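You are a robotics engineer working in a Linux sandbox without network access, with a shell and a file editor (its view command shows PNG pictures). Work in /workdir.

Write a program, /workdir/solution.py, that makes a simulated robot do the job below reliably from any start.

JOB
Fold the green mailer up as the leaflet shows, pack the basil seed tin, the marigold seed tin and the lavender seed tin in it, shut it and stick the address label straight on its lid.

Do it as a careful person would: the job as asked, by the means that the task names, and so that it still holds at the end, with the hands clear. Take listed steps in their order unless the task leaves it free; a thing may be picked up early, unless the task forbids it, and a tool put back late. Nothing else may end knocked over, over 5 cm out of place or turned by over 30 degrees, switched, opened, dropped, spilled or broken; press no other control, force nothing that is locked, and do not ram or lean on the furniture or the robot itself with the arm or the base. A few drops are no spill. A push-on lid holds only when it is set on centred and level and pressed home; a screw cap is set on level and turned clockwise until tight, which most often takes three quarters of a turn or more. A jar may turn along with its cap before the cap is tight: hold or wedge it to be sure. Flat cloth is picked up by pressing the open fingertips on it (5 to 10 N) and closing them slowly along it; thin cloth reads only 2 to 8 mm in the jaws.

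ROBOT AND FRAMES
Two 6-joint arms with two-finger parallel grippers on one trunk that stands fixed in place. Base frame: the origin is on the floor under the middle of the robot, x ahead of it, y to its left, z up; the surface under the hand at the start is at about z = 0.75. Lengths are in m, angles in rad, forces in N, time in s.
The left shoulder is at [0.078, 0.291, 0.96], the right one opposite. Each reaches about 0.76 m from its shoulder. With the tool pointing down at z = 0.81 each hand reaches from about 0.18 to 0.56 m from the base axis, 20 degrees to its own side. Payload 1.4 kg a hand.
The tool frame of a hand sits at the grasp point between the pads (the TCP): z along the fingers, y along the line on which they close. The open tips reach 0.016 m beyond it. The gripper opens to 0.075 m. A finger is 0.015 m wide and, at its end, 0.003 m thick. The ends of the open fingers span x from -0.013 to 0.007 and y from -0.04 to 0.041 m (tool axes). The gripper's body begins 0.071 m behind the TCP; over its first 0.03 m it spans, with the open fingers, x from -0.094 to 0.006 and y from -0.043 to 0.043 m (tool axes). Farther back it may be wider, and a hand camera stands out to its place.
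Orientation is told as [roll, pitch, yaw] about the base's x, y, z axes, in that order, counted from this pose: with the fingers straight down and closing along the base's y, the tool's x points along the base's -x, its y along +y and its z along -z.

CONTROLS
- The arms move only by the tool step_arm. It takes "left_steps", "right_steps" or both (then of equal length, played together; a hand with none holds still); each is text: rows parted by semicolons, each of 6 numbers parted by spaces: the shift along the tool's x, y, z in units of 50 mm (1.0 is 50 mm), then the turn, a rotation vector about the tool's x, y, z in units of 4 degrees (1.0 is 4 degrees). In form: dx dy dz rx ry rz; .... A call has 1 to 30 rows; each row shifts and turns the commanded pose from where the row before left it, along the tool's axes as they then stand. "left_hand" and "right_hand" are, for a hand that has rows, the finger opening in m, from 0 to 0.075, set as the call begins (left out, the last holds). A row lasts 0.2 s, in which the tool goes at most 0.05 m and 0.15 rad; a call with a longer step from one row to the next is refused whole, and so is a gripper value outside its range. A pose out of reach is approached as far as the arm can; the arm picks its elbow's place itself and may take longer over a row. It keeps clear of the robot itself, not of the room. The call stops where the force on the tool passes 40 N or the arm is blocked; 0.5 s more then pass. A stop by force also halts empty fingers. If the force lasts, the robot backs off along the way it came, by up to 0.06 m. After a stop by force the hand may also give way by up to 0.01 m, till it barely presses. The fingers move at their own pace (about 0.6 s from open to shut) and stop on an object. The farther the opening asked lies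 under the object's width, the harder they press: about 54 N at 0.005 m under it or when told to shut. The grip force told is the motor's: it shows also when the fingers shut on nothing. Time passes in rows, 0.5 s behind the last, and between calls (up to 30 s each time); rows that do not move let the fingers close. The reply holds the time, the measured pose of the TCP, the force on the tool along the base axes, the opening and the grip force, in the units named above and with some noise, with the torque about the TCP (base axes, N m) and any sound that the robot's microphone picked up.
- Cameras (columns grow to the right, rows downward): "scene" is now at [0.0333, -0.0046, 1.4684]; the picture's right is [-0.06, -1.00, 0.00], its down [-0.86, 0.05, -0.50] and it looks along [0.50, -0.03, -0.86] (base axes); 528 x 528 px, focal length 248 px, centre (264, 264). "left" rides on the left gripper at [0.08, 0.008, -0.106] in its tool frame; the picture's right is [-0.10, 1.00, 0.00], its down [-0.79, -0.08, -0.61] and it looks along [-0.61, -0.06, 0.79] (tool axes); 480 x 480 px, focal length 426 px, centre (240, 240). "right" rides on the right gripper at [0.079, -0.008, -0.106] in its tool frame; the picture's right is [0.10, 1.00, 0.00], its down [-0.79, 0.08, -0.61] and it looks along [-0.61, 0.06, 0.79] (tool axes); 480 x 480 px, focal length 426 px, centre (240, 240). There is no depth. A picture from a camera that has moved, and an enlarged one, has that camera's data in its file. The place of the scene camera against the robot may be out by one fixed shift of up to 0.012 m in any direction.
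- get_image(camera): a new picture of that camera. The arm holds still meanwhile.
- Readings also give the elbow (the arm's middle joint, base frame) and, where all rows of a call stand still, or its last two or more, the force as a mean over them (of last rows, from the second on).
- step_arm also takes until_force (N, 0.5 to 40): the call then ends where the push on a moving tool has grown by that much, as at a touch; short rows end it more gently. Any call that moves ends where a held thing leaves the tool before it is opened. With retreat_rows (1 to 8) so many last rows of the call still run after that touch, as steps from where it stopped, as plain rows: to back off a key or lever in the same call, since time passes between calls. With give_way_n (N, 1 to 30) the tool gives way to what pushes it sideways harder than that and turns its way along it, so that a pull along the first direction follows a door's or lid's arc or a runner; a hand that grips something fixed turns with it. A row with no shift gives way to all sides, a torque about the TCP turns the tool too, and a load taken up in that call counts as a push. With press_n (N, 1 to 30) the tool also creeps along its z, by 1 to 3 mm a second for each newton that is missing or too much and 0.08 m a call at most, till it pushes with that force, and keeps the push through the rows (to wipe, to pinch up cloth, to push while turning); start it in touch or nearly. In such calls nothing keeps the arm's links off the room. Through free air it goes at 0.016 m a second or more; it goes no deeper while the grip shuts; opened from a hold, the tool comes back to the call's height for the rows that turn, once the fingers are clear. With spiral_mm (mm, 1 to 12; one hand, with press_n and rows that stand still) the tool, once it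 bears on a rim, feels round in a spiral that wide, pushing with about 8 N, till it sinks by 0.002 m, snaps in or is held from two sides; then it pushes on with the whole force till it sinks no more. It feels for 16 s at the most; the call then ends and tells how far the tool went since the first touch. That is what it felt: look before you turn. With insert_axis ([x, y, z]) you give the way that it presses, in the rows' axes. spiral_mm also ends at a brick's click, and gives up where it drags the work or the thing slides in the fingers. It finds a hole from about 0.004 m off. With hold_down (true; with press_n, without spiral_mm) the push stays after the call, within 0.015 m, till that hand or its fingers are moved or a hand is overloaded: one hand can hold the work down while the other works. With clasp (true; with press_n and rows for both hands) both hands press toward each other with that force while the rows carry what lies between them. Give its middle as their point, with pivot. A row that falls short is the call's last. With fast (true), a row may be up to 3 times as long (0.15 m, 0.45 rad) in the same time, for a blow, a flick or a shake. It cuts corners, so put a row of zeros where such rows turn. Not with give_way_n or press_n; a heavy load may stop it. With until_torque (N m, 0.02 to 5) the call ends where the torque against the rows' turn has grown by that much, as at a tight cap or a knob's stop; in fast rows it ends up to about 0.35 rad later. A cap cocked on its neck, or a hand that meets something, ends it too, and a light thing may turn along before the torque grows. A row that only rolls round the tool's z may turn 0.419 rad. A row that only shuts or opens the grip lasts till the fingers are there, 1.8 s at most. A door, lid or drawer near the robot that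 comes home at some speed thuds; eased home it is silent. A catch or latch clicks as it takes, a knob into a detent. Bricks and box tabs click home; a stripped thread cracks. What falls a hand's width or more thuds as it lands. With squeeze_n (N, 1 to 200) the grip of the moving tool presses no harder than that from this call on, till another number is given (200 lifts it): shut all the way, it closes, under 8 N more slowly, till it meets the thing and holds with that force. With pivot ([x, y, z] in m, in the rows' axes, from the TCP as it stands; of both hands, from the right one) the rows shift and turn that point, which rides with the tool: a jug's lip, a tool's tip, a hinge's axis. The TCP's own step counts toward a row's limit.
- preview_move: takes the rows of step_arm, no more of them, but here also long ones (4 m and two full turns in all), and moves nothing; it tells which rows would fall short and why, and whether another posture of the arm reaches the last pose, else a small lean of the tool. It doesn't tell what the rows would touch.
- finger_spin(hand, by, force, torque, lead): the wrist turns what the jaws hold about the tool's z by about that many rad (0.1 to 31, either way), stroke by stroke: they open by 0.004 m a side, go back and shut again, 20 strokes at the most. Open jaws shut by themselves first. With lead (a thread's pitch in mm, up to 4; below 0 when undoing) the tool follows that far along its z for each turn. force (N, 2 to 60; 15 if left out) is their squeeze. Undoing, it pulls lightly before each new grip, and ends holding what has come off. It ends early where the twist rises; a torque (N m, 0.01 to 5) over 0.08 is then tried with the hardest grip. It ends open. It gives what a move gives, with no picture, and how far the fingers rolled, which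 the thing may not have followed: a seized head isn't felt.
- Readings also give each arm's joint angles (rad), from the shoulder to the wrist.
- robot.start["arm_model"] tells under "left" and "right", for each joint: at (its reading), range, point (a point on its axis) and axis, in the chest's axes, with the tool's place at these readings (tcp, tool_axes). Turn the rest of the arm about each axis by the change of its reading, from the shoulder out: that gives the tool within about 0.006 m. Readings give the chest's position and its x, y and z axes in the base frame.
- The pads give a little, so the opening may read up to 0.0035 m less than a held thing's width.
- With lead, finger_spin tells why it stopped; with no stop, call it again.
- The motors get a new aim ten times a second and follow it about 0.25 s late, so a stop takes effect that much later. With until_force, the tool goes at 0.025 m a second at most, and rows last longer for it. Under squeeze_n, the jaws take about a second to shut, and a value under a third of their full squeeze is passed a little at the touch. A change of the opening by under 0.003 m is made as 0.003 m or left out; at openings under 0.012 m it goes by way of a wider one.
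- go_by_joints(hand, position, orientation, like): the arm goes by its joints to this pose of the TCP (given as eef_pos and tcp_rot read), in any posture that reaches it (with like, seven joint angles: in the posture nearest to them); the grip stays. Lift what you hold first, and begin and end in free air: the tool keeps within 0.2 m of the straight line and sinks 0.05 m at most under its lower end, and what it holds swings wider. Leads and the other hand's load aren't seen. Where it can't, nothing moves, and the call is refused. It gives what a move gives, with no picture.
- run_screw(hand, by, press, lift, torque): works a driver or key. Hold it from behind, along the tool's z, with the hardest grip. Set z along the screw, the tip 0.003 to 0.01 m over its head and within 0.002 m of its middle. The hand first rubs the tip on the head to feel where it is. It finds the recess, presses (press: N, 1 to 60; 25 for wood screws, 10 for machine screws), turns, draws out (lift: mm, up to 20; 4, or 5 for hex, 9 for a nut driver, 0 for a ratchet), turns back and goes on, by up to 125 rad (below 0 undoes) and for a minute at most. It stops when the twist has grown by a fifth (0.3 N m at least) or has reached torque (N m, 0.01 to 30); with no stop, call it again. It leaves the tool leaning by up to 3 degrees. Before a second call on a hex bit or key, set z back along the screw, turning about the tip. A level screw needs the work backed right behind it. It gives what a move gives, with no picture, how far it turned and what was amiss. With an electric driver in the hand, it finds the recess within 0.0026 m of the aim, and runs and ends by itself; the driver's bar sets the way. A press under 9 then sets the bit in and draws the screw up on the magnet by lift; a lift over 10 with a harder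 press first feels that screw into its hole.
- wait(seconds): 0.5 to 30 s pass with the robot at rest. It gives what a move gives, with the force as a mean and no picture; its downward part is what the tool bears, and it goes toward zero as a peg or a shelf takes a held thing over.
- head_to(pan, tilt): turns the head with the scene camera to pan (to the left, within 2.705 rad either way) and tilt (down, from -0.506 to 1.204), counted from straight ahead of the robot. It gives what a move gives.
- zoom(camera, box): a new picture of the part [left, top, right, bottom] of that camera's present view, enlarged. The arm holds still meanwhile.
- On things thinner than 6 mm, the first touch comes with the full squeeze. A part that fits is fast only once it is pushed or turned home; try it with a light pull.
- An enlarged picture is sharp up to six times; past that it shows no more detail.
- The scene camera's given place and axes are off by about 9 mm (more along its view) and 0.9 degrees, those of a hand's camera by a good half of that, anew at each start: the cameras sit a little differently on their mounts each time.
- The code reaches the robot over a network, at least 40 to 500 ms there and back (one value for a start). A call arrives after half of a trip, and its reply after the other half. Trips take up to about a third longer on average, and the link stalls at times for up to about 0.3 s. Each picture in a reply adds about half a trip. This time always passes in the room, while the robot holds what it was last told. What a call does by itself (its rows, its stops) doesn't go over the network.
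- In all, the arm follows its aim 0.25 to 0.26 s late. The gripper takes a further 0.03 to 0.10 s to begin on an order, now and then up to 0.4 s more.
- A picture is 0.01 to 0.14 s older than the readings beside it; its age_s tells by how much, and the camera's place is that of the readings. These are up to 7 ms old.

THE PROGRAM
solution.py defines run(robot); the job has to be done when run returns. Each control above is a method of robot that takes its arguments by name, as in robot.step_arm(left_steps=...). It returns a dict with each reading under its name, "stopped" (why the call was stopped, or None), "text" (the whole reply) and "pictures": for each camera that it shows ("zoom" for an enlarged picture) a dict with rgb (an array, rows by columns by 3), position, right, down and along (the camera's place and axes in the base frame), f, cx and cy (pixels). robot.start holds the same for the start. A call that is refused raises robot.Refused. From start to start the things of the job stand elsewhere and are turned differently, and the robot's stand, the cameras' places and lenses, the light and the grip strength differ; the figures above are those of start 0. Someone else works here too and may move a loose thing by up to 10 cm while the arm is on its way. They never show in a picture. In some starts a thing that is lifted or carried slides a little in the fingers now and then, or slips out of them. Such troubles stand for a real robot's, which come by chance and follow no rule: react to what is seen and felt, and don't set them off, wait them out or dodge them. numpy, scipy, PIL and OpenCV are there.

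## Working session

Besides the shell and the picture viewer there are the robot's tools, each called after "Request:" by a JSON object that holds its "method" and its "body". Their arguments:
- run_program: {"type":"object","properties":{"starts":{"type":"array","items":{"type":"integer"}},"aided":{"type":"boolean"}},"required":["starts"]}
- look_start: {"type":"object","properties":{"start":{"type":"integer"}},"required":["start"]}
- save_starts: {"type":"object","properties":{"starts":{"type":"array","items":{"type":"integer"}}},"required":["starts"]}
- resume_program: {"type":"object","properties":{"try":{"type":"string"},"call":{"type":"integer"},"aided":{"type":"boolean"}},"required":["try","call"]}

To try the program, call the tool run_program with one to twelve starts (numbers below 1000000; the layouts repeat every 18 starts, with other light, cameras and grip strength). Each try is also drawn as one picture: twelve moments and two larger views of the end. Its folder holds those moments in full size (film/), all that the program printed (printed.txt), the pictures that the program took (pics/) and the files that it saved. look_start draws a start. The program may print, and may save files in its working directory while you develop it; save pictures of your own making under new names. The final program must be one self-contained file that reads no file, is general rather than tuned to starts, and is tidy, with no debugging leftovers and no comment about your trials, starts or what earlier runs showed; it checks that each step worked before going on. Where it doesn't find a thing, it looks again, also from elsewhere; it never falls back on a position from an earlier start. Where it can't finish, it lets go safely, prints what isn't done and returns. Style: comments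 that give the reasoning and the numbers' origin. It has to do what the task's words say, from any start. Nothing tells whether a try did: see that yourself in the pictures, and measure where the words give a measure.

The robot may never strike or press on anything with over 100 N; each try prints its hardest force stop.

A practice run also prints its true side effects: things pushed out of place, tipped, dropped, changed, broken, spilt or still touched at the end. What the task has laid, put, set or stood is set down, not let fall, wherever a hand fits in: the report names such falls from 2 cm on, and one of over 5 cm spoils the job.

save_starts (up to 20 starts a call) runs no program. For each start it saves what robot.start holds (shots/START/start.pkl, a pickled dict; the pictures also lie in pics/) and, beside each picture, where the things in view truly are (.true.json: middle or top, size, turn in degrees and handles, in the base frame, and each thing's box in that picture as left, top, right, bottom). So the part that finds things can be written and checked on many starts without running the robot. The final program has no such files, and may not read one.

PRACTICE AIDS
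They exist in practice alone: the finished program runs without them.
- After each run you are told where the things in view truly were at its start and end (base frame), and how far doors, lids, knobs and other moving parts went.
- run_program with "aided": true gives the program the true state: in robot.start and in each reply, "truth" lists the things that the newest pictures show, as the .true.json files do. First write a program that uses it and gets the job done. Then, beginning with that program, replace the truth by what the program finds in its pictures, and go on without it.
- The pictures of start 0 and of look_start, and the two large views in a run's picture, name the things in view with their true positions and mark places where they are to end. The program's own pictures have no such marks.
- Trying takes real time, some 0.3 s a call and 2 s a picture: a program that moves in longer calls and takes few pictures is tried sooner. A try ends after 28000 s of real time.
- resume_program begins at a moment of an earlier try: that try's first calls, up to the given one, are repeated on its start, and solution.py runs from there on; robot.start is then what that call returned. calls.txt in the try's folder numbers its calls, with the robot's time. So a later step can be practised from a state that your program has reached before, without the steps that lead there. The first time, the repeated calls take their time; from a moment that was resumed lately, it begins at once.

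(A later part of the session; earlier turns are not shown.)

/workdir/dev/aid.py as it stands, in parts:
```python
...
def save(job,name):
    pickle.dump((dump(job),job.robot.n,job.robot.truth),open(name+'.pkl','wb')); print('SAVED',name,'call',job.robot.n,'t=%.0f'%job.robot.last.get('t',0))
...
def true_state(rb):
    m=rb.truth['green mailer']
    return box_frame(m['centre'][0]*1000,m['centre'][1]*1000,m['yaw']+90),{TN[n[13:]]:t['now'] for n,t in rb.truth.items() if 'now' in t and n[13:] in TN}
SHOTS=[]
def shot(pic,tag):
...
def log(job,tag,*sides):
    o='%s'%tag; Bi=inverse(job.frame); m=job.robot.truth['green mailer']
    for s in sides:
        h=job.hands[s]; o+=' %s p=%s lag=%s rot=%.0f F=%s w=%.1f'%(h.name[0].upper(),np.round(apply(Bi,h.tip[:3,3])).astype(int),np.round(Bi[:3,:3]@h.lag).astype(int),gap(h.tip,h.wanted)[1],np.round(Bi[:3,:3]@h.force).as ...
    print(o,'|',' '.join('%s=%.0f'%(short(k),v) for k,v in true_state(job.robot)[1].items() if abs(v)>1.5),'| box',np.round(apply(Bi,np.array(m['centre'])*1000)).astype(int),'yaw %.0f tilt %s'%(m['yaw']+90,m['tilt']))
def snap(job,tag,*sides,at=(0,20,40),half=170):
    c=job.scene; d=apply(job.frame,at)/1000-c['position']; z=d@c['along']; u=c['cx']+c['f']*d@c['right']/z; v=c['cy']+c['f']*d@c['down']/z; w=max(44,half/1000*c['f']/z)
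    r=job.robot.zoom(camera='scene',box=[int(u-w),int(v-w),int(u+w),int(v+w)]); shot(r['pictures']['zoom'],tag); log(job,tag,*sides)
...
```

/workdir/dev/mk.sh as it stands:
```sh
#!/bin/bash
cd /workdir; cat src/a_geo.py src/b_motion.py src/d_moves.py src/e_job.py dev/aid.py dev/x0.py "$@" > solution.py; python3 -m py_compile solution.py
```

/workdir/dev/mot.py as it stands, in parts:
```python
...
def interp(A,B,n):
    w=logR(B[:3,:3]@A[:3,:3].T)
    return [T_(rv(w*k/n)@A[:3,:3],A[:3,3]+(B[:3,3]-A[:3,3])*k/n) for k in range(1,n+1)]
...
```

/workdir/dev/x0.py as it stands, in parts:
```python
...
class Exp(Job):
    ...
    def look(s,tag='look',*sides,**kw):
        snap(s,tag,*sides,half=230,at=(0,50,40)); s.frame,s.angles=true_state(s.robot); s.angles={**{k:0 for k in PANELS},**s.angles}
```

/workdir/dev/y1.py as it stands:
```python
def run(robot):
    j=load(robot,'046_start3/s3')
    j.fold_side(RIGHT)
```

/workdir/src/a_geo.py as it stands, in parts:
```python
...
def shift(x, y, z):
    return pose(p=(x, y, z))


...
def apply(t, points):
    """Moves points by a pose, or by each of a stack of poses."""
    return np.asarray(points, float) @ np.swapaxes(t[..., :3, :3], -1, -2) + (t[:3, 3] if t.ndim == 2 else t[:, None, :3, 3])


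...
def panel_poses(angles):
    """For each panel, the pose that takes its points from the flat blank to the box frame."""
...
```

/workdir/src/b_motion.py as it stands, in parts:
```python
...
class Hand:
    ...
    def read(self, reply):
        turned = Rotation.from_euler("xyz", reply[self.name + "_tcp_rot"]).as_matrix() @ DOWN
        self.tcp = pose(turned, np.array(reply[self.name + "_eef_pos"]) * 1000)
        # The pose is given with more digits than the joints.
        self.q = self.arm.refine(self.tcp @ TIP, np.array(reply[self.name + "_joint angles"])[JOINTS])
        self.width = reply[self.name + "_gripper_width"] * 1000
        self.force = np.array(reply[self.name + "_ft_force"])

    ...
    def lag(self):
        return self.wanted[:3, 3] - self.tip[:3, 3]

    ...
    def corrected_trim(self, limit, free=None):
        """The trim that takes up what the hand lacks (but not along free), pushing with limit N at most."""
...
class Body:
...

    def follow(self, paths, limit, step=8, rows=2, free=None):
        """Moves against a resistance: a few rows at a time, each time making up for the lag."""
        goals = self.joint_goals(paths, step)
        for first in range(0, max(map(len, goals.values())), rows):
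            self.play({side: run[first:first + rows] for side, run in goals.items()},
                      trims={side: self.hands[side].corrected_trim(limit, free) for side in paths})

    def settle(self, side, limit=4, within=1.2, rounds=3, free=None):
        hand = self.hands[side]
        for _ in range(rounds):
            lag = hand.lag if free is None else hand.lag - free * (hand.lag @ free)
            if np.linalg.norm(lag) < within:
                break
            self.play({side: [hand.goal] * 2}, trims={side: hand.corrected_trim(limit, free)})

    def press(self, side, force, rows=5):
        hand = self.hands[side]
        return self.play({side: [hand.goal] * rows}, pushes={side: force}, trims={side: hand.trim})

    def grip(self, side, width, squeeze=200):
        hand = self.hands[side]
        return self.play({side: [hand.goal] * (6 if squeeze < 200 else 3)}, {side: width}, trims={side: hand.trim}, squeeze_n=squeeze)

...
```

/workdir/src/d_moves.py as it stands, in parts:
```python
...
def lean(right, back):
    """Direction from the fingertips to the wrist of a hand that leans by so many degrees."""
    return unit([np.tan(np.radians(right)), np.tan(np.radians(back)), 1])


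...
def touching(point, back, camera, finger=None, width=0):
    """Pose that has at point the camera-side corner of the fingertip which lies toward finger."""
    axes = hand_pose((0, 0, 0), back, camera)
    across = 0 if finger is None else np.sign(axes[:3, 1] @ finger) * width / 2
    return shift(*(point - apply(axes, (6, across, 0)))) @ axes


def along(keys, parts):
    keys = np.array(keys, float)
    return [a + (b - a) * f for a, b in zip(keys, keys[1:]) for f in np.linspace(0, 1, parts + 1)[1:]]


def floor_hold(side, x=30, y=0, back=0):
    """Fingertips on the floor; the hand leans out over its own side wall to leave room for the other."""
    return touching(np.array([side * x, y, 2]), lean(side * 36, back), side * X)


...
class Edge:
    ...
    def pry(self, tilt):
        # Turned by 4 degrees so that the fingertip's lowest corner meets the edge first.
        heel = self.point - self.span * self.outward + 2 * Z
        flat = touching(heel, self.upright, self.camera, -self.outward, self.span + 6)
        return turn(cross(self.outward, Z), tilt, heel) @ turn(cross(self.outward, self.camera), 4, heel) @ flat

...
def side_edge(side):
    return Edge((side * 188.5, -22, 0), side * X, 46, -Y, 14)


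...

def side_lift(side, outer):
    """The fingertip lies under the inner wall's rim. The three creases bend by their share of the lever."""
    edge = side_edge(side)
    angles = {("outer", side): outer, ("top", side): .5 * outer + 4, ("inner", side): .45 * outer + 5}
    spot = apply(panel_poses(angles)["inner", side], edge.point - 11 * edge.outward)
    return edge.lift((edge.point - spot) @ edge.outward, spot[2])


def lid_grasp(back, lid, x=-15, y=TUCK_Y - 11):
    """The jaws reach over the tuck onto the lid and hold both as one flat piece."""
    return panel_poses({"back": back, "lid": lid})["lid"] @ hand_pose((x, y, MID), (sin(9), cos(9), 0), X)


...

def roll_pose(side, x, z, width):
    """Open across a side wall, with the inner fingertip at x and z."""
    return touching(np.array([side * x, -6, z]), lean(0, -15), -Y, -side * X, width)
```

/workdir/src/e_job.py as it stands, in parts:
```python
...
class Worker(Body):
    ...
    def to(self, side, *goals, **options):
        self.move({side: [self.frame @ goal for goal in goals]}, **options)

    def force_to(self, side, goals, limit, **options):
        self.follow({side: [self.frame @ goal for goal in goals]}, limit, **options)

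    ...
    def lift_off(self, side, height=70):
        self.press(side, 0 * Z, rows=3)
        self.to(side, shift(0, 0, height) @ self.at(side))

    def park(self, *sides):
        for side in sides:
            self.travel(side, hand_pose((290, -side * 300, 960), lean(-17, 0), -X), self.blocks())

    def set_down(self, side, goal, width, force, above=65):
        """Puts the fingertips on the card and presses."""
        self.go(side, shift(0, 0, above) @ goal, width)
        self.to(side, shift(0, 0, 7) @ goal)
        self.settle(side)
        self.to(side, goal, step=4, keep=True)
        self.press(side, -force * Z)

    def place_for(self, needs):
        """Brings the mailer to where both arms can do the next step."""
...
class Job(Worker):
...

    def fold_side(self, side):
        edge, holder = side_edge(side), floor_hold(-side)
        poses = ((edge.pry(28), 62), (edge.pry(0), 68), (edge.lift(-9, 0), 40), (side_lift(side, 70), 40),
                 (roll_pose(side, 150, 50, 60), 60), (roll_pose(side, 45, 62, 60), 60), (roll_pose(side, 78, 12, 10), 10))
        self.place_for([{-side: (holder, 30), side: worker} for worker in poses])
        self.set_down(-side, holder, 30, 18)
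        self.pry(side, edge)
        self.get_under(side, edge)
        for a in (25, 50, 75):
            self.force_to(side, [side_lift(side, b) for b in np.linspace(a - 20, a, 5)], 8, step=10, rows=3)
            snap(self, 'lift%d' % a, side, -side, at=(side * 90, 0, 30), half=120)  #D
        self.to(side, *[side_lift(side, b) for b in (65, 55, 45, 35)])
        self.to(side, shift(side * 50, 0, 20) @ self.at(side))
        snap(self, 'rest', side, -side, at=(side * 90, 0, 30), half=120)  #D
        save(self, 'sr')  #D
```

```bash
cd /workdir; python3 - <<'E'
s=open('src/d_moves.py').read()
a=s.index("def side_lift"); b=s.index("def lid_grasp")
s=s[:a]+s[b:]
s=s[:s.index("def roll_pose")]+'''def roll_pose(side, outer, roll, width, off=0):
    """The finger nearer the box leads the inner wall, which is rolled by so many degrees against the outer
    wall. The fingertip doesn't slip, so its place sets both angles. At first the rim lies on the finger's
    back, 7 above the tip; once the inner wall is past upright, the tip lies on it 7 from the rim."""
    top = np.interp(roll, [0, 25, 180], [0, 4, 90])
    inner = panel_poses({("outer", side): outer, ("top", side): top, ("inner", side): roll - top})["inner", side]
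    if outer + roll < 99:
        tip = apply(inner, (side * 188.5, -6, 0)) + (side * (3.5 + off), 0, -6)
    else:
        tip = apply(inner, (side * 181.5, -6, 0)) + (side * np.interp(outer + roll, [130, 220], [2.5, 0]), 0, 0)
    return touching(tip, lean(0, -15), -Y, -side * X, width)
'''
open('src/d_moves.py','w').write(s)
s=open('src/e_job.py').read()
s=s[:s.index("    def fold_side")]+'''    def fold_side(self, side):
        edge, holder = side_edge(side), floor_hold(-side)
        stages = [(20, [(0, 9), (0, 50)]), (20, [(0, 50), (2, 88)]), (20, [(2, 88), (45, 92)]), (40, [(45, 92), (70, 94)]), (58, [(70, 94), (88, 100)]),
                  (46, [(88, 100), (90, 118)]), (36, [(90, 118), (90, 134)]), (26, [(90, 134), (90, 150)]), (16, [(90, 150), (90, 166)])]
        poses = [(edge.pry(28), 52), (edge.pry(0), 52), (roll_pose(side, 0, 9, 20, 10), 20)] + [(roll_pose(side, *keys[1], w), w) for w, keys in stages[1::2]]
        self.place_for([{-side: (holder, 30), side: worker} for worker in poses])
        self.set_down(-side, holder, 30, 18)
        self.pry(side, edge)
        beside = roll_pose(side, 0, 9, 20, 9)
        self.to(side, shift(0, 0, 25) @ beside, widths={side: 20})
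        self.to(side, shift(0, 0, 6) @ beside)
        self.settle(side)
        self.to(side, shift(0, 0, -5) @ beside, step=4, keep=True)
        z = float(np.clip(-3 - self.hands[side].lag[2], -3, 3))
        log(self, 'touch z=%.1f' % z, side)  #D
        self.to(side, shift(0, 0, z) @ beside, keep=True)
        self.force_to(side, [shift(0, 0, z) @ roll_pose(side, 0, 9, 20)], 4, step=4, free=Z)
        self.press(side, -4 * side * self.frame[:3, 0])
        log(self, 'at rim', side)  #D
        for width, keys in stages:
            self.force_to(side, [roll_pose(side, *key, width) for key in along(keys, 5)], 8, widths={side: width}, pushes={side: 0 * Z} if keys[0][1] > 40 else {})
            snap(self, 'r%d,%d' % keys[1], side, at=(side * 90, 0, 30), half=120)  #D
        self.to(side, roll_pose(side, 90, 180, 7), widths={side: 7}, keep=True)
        snap(self, 'r180', side, at=(side * 90, 0, 30), half=120)  #D
        self.grip(side, 0)
        snap(self, 'squeezed', side, -side, at=(side * 90, 0, 30), half=120)  #D
        save(self, 'sq')  #D
        self.grip(side, 30)
        self.lift_off(side)
        self.lift_off(-side)
        self.angles.update({("outer", side): 90, ("top", side): 90, ("inner", side): 90})
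        self.park(side, -side)
        self.look()
'''
open('src/e_job.py','w').write(s)
s=open('src/b_motion.py').read()
s=s.replace("def follow(self, paths, limit, step=8, rows=2, free=None):","def follow(self, paths, limit, step=8, rows=2, free=None, widths={}, pushes={}):")
s=s.replace('''for side, run in goals.items()},
                      trims={side: self.hands[side].corrected_trim(limit, free) for side in paths})''','''for side, run in goals.items()}, {} if first else widths, pushes,
                      {side: self.hands[side].corrected_trim(limit, free) for side in paths})''')
open('src/b_motion.py','w').write(s)
s=open('dev/aid.py').read()
s=s.replace("for k,v in true_state(job.robot)[1].items() if abs(v)>1.5)","for k,v in true_state(job.robot)[1].items() if abs(v-LASTA.get(k,0))>1.5 or (tag=='look' and abs(v)>1.5))").replace("m['yaw']+90,m['tilt']))","m['yaw']+90,m['tilt'])); LASTA.update({k:v for k,v in true_state(job.robot)[1].items() if abs(v-LASTA.get(k,0))>1.5})").replace("SHOTS=[]","SHOTS=[]; LASTA={}")
open('dev/aid.py','w').write(s)
E
dev/mk.sh dev/y1.py
```

```text
(no output)
```

Request:
{"method": "resume_program", "body": {"try": "046_start3", "call": 309, "aided": true}}

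```text
start 3: the program ran to its end; ended at 682 s after 76 calls; force stops 0; side effects: none; picture: runs/048_start3/film.png
truly, at the start (base frame, m): green mailer middle [0.461, -0.066, 0.751], turned -93.0 degrees; basil seed tin middle [0.474, 0.274, 0.782], turned -87.0 degrees; green mailer inside top [0.465, -0.066, 0.752], turned -93.0 degrees; marigold seed tin middle [0.478, 0.198, 0.782], turned -87.0 degrees; lavender seed tin middle [0.55, 0.278, 0.782], turned -87.0 degrees; address label middle [0.524, -0.42, 0.825], turned -90.0 degrees; label feeder middle [0.56, -0.42, 0.787], turned -90.0 degrees; green mailer right inner wall middle [0.453, -0.231, 0.751], turned to 0.0 degrees (shut 90.0, open 0.0); green mailer right front ear middle [0.379, -0.168, 0.751], turned to -0.0 degrees (shut 90.0, open 0.0); green mailer right wall top middle [0.454, -0.204, 0.751], turned to 0.0 degrees (shut 90.0, open 0.0); seed tin tray middle [0.514, 0.238, 0.765], turned -87.0 degrees; green mailer right outer wall middle [0.455, -0.177, 0.751], turned to -0.0 degrees (shut 90.0, open 0.0); tomato seed tin middle [0.554, 0.202, 0.782], turned -87.0 degrees; green mailer right back ear middle [0.532, -0.176, 0.751], turned to 0.0 degrees (shut 90.0, open 0.0)
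truly, at the end (base frame, m): green mailer middle [0.382, -0.092, 0.751], turned -97.0 degrees; basil seed tin middle [0.474, 0.274, 0.782], turned -87.0 degrees; green mailer inside top [0.386, -0.093, 0.752], turned -97.0 degrees; marigold seed tin middle [0.478, 0.198, 0.782], turned -87.0 degrees; lavender seed tin middle [0.55, 0.278, 0.782], turned -87.0 degrees; address label middle [0.524, -0.42, 0.825], turned -90.0 degrees; green mailer right inner wall middle [0.363, -0.248, 0.77], turned to 46.3 degrees (shut 90.0, open 0.0); green mailer right front ear middle [0.334, -0.182, 0.777], turned to 61.3 degrees (shut 90.0, open 0.0); green mailer right wall top middle [0.365, -0.229, 0.752], turned to 0.0 degrees (shut 90.0, open 0.0); green mailer right outer wall middle [0.368, -0.202, 0.752], turned to 1.3 degrees (shut 90.0, open 0.0); green mailer right back ear middle [0.414, -0.177, 0.782], turned to 96.5 degrees (shut 90.0, open 0.0); green mailer right lid wing middle [0.494, -0.202, 0.818], turned to 0.8 degrees (shut 90.0, open 0.0); green mailer front wall middle [0.325, -0.085, 0.775], turned to 82.1 degrees (shut 90.0, open 0.0); seed tin tray middle [0.514, 0.238, 0.765], turned -87.0 degrees; green mailer back wall middle [0.445, -0.1, 0.774], turned to 65.1 degrees (shut 90.0, open 0.0); green mailer lid middle [0.504, -0.107, 0.817], turned to -42.5 degrees (shut 90.0, open 0.0)
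truly, parts that move: green mailer right inner wall turns from 90 (shut) to 0 (open) degrees: 0 at the start, -0.2 to 87.7 on the way, 46.3 at the end; green mailer right front ear turns from 90 (shut) to 0 (open) degrees: -0 at the start, -0 to 103.1 on the way, 61.3 at the end; green mailer right wall top turns from 90 (shut) to 0 (open) degrees: 0 at the start, -0.6 to 11.5 on the way, 0 at the end; green mailer right outer wall turns from 90 (shut) to 0 (open) degrees: -0 at the start, -0.1 to 14.6 on the way, 1.3 at the end; green mailer right back ear turns from 90 (shut) to 0 (open) degrees: 0 at the start, 0 to 105.7 on the way, 96.5 at the end; green mailer right lid wing turns from 90 (shut) to 0 (open) degrees: 0.8 at the start, 0.8 to 0.8 on the way, 0.8 at the end; green mailer front wall turns from 90 (shut) to 0 (open) degrees: 81.8 at the start, 81.8 to 91.9 on the way, 82.1 at the end; green mailer back wall turns from 90 (shut) to 0 (open) degrees: 63 at the start, 63 to 65.1 on the way, 65.1 at the end
place [380. -92.  -7.] 1.00 [381 -92  -6] 1.00
squeezed -0.0 R p=[172 -26  -3] lag=[-3  8  6] rot=2 F=[ 1  0 26] w=51.5 | Rfe=92 Rbe=96 Lfe=88 Lbe=98 front=82 back=63 lid=-42 tuck=5 | box [0 2 1] yaw -7 tilt 0
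pried R p=[162 -19  12] lag=[3 1 4] rot=2 F=[ 2  0 29] w=50.8 | Ri=25 Rt=4 | box [0 2 1] yaw -7 tilt 0
pry rest R p=[169 -23  37] lag=[-4  5  3] rot=1 F=[ 0  0 -1] w=57.6 | Ri=9 Rt=1 | box [0 2 1] yaw -7 tilt 0
touch z=-0.4 R p=[211  -2   1] lag=[ 0  1 -3] rot=0 F=[ 1 -1  6] w=19.8 |  | box [0 2 1] yaw -7 tilt 0
at rim R p=[203   2   5] lag=[-1 -2 -2] rot=1 F=[ 6 -1  0] w=19.1 |  | box [0 2 1] yaw -7 tilt 0
r0,50 R p=[184   3  38] lag=[ 1 -3 -4] rot=1 F=[ 5 -1  4] w=19.1 | Ri=43 Rt=11 | box [0 2 1] yaw -7 tilt 0
r2,88 R p=[150  -5  48] lag=[4 5 1] rot=1 F=[ 1 -1  2] w=19.8 | Ri=85 Ro=2 | box [0 2 1] yaw -7 tilt 0
r45,92 R p=[103  -1  70] lag=[1 1 1] rot=1 F=[ 1 -2  0] w=19.8 | Ri=46 Rt=-1 | box [0 2 1] yaw -7 tilt 0
r70,94 R p=[83  0 66] lag=[ 1 -1  0] rot=0 F=[ 0 -1  1] w=39.6 |  | box [0 2 1] yaw -7 tilt 0
r88,100 R p=[74 -2 50] lag=[-1  2  1] rot=0 F=[ 1 -1  1] w=57.6 |  | box [0 2 1] yaw -7 tilt 0
r90,118 R p=[68  0 36] lag=[1 0 0] rot=0 F=[0 0 0] w=45.7 |  | box [0 2 1] yaw -7 tilt 0
r90,134 R p=[67  3 29] lag=[ 2 -4 -2] rot=1 F=[-1  2  2] w=35.6 | front=86 | box [0 2 1] yaw -7 tilt 0
r90,150 R p=[68  5 23] lag=[ 5 -6 -5] rot=1 F=[-2  2  8] w=25.6 | front=91 | box [0 2 1] yaw -7 tilt 0
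r90,166 R p=[67  5 21] lag=[11 -6 -7] rot=2 F=[-4 -2 17] w=15.1 | Rfe=101 Rbe=103 | box [0 2 1] yaw -7 tilt 0
r180 R p=[69  5 20] lag=[15 -5 -8] rot=3 F=[-4 -1 15] w=6.1 | Rfe=103 Rbe=106 back=65 | box [0 2 1] yaw -7 tilt 0
squeezed R p=[ 90 -15   2] lag=[-7 15  9] rot=3 F=[-2  0  6] w=0.0 L p=[-27  -7   1] lag=[2 7 4] rot=1 F=[ 1  1 22] w=29.9 | Rfe=54 Rbe=96 front=89 | box [0 2 1] yaw -7 tilt 0
SAVED sq call 377 t=666
look | Ri=46 Rfe=61 Rbe=96 Lfe=88 Lbe=98 front=82 back=65 lid=-42 tuck=5 | box [0 2 1] yaw -7 tilt 0
```

```bash
cd /workdir && wc -l src/*.py dev/*.py && cat src/a_geo.py
```

```text
   275 src/a_geo.py
   369 src/b_motion.py
   113 src/d_moves.py
   245 src/e_job.py
    56 dev/aid.py
    75 dev/chk.py
    27 dev/e1.py
    17 dev/e2.py
    20 dev/e3.py
    22 dev/e4.py
    24 dev/e5.py
    22 dev/e6.py
    31 dev/e7.py
    23 dev/e8.py
    13 dev/e9.py
    38 dev/errfit.py
    57 dev/flat.py
    82 dev/geo.py
    49 dev/kin.py
    16 dev/mont.py
   134 dev/mot.py
    24 dev/off.py
    17 dev/rect.py
    34 dev/shape.py
    28 dev/x0.py
    88 dev/x0_old.py
    30 dev/x1.py
    11 dev/x2.py
    10 dev/x3.py
    24 dev/x4.py
    17 dev/x5.py
    20 dev/x6.py
    20 dev/x7.py
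    20 dev/x8.py
     3 dev/y1.py
     7 dev/y2.py
  2061 total
"""Fold the green mailer, pack three seed tins, shut it and label it.

Lengths are in mm, angles in degrees (joints in rad), forces in N. A pose is a 4 x 4 matrix.
The box frame has its origin on the table under the middle of the mailer's floor, x to the right
along the front wall, y toward the lid and z up. "side" is +1 for right and -1 for left.
"""
import cv2
import numpy as np
from scipy.ndimage import map_coordinates
from scipy.optimize import least_squares
from scipy.spatial.distance import cdist
from scipy.spatial.transform import Rotation

X, Y, Z = np.eye(3)
RIGHT, LEFT = 1, -1
NAME = {RIGHT: "right", LEFT: "left"}
TABLE_Z = 750.0  # given with the task


class Trouble(Exception):
    """A step could not be done as planned; the caller looks again and decides."""


# ---------------------------------------------------------------- geometry

def sin(deg):
    return np.sin(np.radians(deg))


def cos(deg):
    return np.cos(np.radians(deg))


def unit(v):
    return np.asarray(v, float) / np.linalg.norm(v)


def cross(a, b):
    return np.array([a[1] * b[2] - a[2] * b[1], a[2] * b[0] - a[0] * b[2], a[0] * b[1] - a[1] * b[0]])


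def exp_rot(v):
    """Rotation matrix of a rotation vector in rad."""
    t = np.linalg.norm(v)
    if t < 1e-12:
        return np.eye(3)
    k = np.array([[0, -v[2], v[1]], [v[2], 0, -v[0]], [-v[1], v[0], 0]]) / t
    return np.eye(3) + np.sin(t) * k + (1 - np.cos(t)) * k @ k


def log_rot(r):
    return Rotation.from_matrix(r).as_rotvec()


def pose(r=np.eye(3), p=(0, 0, 0)):
    t = np.eye(4)
    t[:3, :3], t[:3, 3] = r, p
    return t


def shift(x, y, z):
    return pose(p=(x, y, z))


def turn(axis, deg, about=(0, 0, 0)):
    r = exp_rot(np.asarray(axis, float) * np.radians(deg))
    return pose(r, about - r @ about)


def inverse(t):
    return pose(t[:3, :3].T, -t[:3, :3].T @ t[:3, 3])


def apply(t, points):
    """Moves points by a pose, or by each of a stack of poses."""
    return np.asarray(points, float) @ np.swapaxes(t[..., :3, :3], -1, -2) + (t[:3, 3] if t.ndim == 2 else t[:, None, :3, 3])


def blend(a, b, f):
    w = log_rot(b[:3, :3] @ a[:3, :3].T)
    return pose(exp_rot(w * f) @ a[:3, :3], a[:3, 3] + f * (b[:3, 3] - a[:3, 3]))


def gap(a, b):
    """Distance (mm) and angle (degrees) between two poses."""
    return np.linalg.norm(a[:3, 3] - b[:3, 3]), np.degrees(np.linalg.norm(log_rot(a[:3, :3] @ b[:3, :3].T)))


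def hand_pose(tip, back, camera):
    """Pose of the fingertips: back points from them to the wrist, camera roughly to the camera's side."""
    z = -unit(back)
    x = unit(camera - (np.dot(camera, z)) * z)
    return pose(np.c_[x, cross(z, x), z], tip)


def box_frame(x, y, yaw):
    """Box frame in the base frame; yaw 0 has the lid pointing straight away from the robot."""
    x, y, yaw = np.broadcast_arrays(x, y, yaw)
    o = 0.0 * x
    rows = [[sin(yaw), cos(yaw), o, x], [-cos(yaw), sin(yaw), o, y], [o, o, o + 1, o + TABLE_Z], [o, o, o, o + 1]]
    return np.moveaxis(np.array(rows), (0, 1), (-2, -1))


def place_of(frame):
    return np.array([frame[0, 3], frame[1, 3], np.degrees(np.arctan2(frame[1, 1], frame[0, 1]))])


# ---------------------------------------------------------------- the mailer
# Measured on enlarged pictures of the flat blank. The card is 2 thick and bends about its middle.

FLOOR_X, FLOOR_Y = 85.75, 53.5  # creases of the side walls, and of the front and back walls
WALL = 49.7                     # height of the walls
EAR_X, TOP_X, INNER_X = 83.3, 135.7, 140.5
LID_Y, WING_X, TUCK_Y = 103.4, 77.3, 207.0
MID = 1.0


def both_halves(half):
    return half + [(-x, y) for x, y in reversed(half)]


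def mailer_panels():
    """name: (parent, point on the crease, axis of folding up, outline in the flat blank)."""
    ear = [(EAR_X, 55.2), (128.5, 55.3), (132.3, 59.2), (132.3, 86.2), (107.8, 100.2), (EAR_X, 102.0)]
    tuck = [(73.3, TUCK_Y), (73.3, 233), (71, 242), (64, 250), (53, 253.3)]
    wing = [(WING_X, 104.5), (88.5, 109.5), (99.5, 119.5), (109.5, 134), (119.1, 149.8), (119.1, 189.4), (WING_X, 204.7)]
    panels = {
        "floor": (None, None, None, both_halves([(FLOOR_X, -FLOOR_Y), (FLOOR_X, FLOOR_Y)])),
        "front": ("floor", (0, -FLOOR_Y), -X, both_halves([(EAR_X, -103.0), (EAR_X, -FLOOR_Y)])),
        "back": ("floor", (0, FLOOR_Y), X, both_halves([(EAR_X, FLOOR_Y), (EAR_X, LID_Y)])),
        "lid": ("back", (0, LID_Y), X, both_halves([(WING_X, LID_Y), (WING_X, TUCK_Y)])),
        "tuck": ("lid", (0, TUCK_Y), X, both_halves(tuck))}
    for side in (RIGHT, LEFT):
        def strip(x0, x1, y0, y1):
            return [(x0, -y0), (x1, -y1), (x1, y1), (x0, y0)]
        parts = {"front ear": ("front", EAR_X, [(x, -y) for x, y in reversed(ear)]),
                 "back ear": ("back", EAR_X, ear),
                 "outer": ("floor", FLOOR_X, strip(FLOOR_X, TOP_X, 53.8, 53.8)),
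                 "top": (("outer", side), TOP_X, strip(TOP_X, INNER_X, 51.8, 51.5)),
                 "inner": (("top", side), INNER_X, strip(INNER_X, 188.5, 51.5, 48.3)),
                 "wing": ("lid", WING_X, wing)}
        for name, (parent, crease, outline) in parts.items():
            outline = [(side * x, y) for x, y in outline][::side]
            panels[name, side] = (parent, (side * crease, 0), -side * Y, outline)
    return {name: (parent, at and np.array([*at, MID]), axis, np.array([(x, y, MID) for x, y in outline]))
            for name, (parent, at, axis, outline) in panels.items()}


PANELS = mailer_panels()


def panel_poses(angles):
    """For each panel, the pose that takes its points from the flat blank to the box frame."""
    poses = {"floor": np.eye(4)}
    for name, (parent, at, axis, _) in PANELS.items():
        if parent:
            poses[name] = poses[parent] @ turn(axis, angles.get(name, 0), at)
    return poses


# ---------------------------------------------------------------- the arms

TIP = shift(0, 0, 16)  # the fingertips end 16 beyond the TCP
DOWN = np.diag([-1.0, 1, -1])
JOINTS = [0, 1, 3, 4, 5, 6]  # the third of the seven readings is a dummy
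# From readings of small free moves and of pressing on the table: a joint stays put until its aim
# leads by SLACK (rad), and gives way by 1 / STIFFNESS (rad per N mm).
SLACK = np.array([.005, .020, .010, .009, .011, .011])
STIFFNESS = np.array([70, 70, 70, 10, 10.5, 10]) * 1000.0
LEVER = np.array([450, 450, 400, 250, 200, 100])  # about how far a rad of each joint moves the hand


class Arm:
    """Kinematics of one arm, with the errors of its readings as far as they have been measured."""

    def __init__(self, start, side):
        self.side, self.name = side, NAME[side]
        model, chest = start["arm_model"][self.name], np.array(start["chest position"])
        self.at, self.range = np.array(model["at"])[JOINTS], np.array(model["range"])[JOINTS]
        self.points = (np.array(model["point"])[JOINTS] + chest) * 1000
        self.axes = np.array([unit(a) for a in np.array(model["axis"])[JOINTS]])
        axes = Rotation.from_matrix(np.array(model["tool_axes"]).T).as_matrix()
        self.tool = pose(axes, (np.array(model["tcp"]) + chest) * 1000)
        self.offset = np.zeros(6)                      # true minus read joint angles
        self.sag = np.array([0, 0, 0, .015, 0, 0])     # rad per N m of gravity's torque
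        self.mount = np.eye(4)                         # true against given place of the hand's camera
        # Link lengths for the closed-form solution, with the upper arm upright and the rest level.
        tcp, p, _ = self.chain([0, 0, np.pi / 2, 0, np.pi / 2, 0])
        self.foot, self.shoulder = p[0, :2], np.array([p[1, 0] - p[0, 0], p[1, 2]])
        self.upper, self.fore = np.linalg.norm(p[2] - p[1]), np.linalg.norm(p[3] - p[2])
        self.crook = np.arctan2(p[3, 2] - p[2, 2], p[3, 0] - p[2, 0])
        self.knuckle = p[4, 0] - p[3, 0]
        self.wrist = apply(inverse(tcp @ TIP), [p[4, 0], p[5, 1], p[5, 2]])

    def chain(self, q):
        """TCP pose, and a point and the direction of each joint's axis."""
        r, p, points, axes = np.eye(3), np.zeros(3), [], []
        for point, axis, angle in zip(self.points, self.axes, q - self.at):
            points.append(r @ point + p)
            axes.append(r @ axis)
            step = exp_rot(axis * angle)
            p, r = p + r @ (point - step @ point), r @ step
        return pose(r, p) @ self.tool, np.array(points), np.array(axes)

    def jacobian(self, q):
        tcp, points, axes = self.chain(q)
        tip = tcp @ TIP
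        return np.vstack([np.cross(axes, tip[:3, 3] - points).T, axes.T]), tip

    def gravity(self, q):
        """Rough torque of the arm's weight about each joint (N m); it only has to scale the sag."""
        tcp, p, axes = self.chain(q)
        at = np.array([p[1], (p[1] + p[2]) / 2, (p[2] + p[3]) / 2, (p[3] + p[4]) / 2, p[5], p[5] + 40 * tcp[:3, 2]])
        mass = np.array([0, 1.4, 1.0, .45, .4, .7])
        return np.array([cross(mass[j:] @ (at[j:] - p[j]), -.00981 * Z) @ axes[j] for j in range(6)])

    def true_joints(self, q):
        return q + self.offset + self.sag * self.gravity(q)

    def tip(self, q):
        """Where the fingertips truly are at the joint readings q."""
        return self.chain(self.true_joints(q))[0] @ TIP

    def closed_form(self, tip):
        """Joint angles, elbow up, and the room (rad) left to limits, full stretch and singular poses.
        Takes one pose or a stack of them."""
        def dot(a, b):
            return (a * b).sum(-1)

        x, z = tip[..., :3, 0], tip[..., :3, 2]
        wrist = tip[..., :3, :3] @ self.wrist + tip[..., :3, 3]
        out = (wrist - [*self.foot, 0]) * [1, 1, 0]
        radius = np.sqrt(dot(out, out))
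        u = out / radius[..., None]
        n = u[..., [1, 0, 2]] * [-1, 1, 0]
        pitch = np.arctan2(-z[..., 2], dot(z, u))
        a5 = u * np.sin(pitch)[..., None] + Z * np.cos(pitch)[..., None]
        r = radius - self.shoulder[0] - self.knuckle * np.cos(pitch)
        h = wrist[..., 2] - self.shoulder[1] + self.knuckle * np.sin(pitch)
        c = (r * r + h * h - self.upper ** 2 - self.fore ** 2) / (2 * self.upper * self.fore)
        bend = np.arccos(np.clip(c, -1, 1))
        q2 = np.arctan2(r, h) - np.arctan2(self.fore * np.sin(bend), self.upper + self.fore * np.cos(bend))
        q3, q5 = bend + self.crook, np.arccos(np.clip(self.side * dot(z, n), -1, 1))
        # The left arm is the mirror image of the right one.
        q = np.stack([self.side * np.arctan2(u[..., 1], u[..., 0]), q2, q3, pitch + np.pi / 2 - q2 - q3, q5,
                      self.side * np.arctan2(dot(x, np.cross(a5, z)), -dot(x, a5))], -1)
        return q, np.min([(q - self.range[:, 0]).min(-1), (self.range[:, 1] - q).min(-1), np.where(c < 1, bend - .25, .75 - c),
                          np.minimum(q5, np.pi - q5) - .25, (radius - 90) / 150], 0)

    def regular(self, q):
        """Whether rows can lead through q: elbow and wrist bent, the wrist in front of the shoulder."""
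        out = self.shoulder[0] + self.upper * np.sin(q[1]) + self.fore * np.sin(q[1] + q[2] - self.crook)
        return q[2] - self.crook > .2 and .2 < q[4] < np.pi - .2 and out + self.knuckle * np.sin(q[1] + q[2] + q[3]) > 70

    def refine(self, tip, q):
        for _ in range(6):
            j, now = self.jacobian(q)
            error = np.r_[tip[:3, 3] - now[:3, 3], log_rot(tip[:3, :3] @ now[:3, :3].T)]
            if np.abs(error[:3]).max() < .01 and np.abs(error[3:]).max() < 1e-4:
                break
            q = q + np.linalg.lstsq(j, error, rcond=1e-6)[0]
        return q

    def solve(self, tip):
        """Joint readings at which the fingertips are truly at this pose."""
        q, room = self.closed_form(tip)
        if room > -.1:
            q = self.refine(tip, q)
            q = q - self.offset - self.sag * self.gravity(q)
            if min((q - self.range[:, 0]).min(), (self.range[:, 1] - q).min()) > .025:
                return q
        raise Trouble(f"the {self.name} hand can't reach {np.round(tip[:3, 3])}")

    def room(self, tips):
        return self.closed_form(np.array(tips))[1].min()
```

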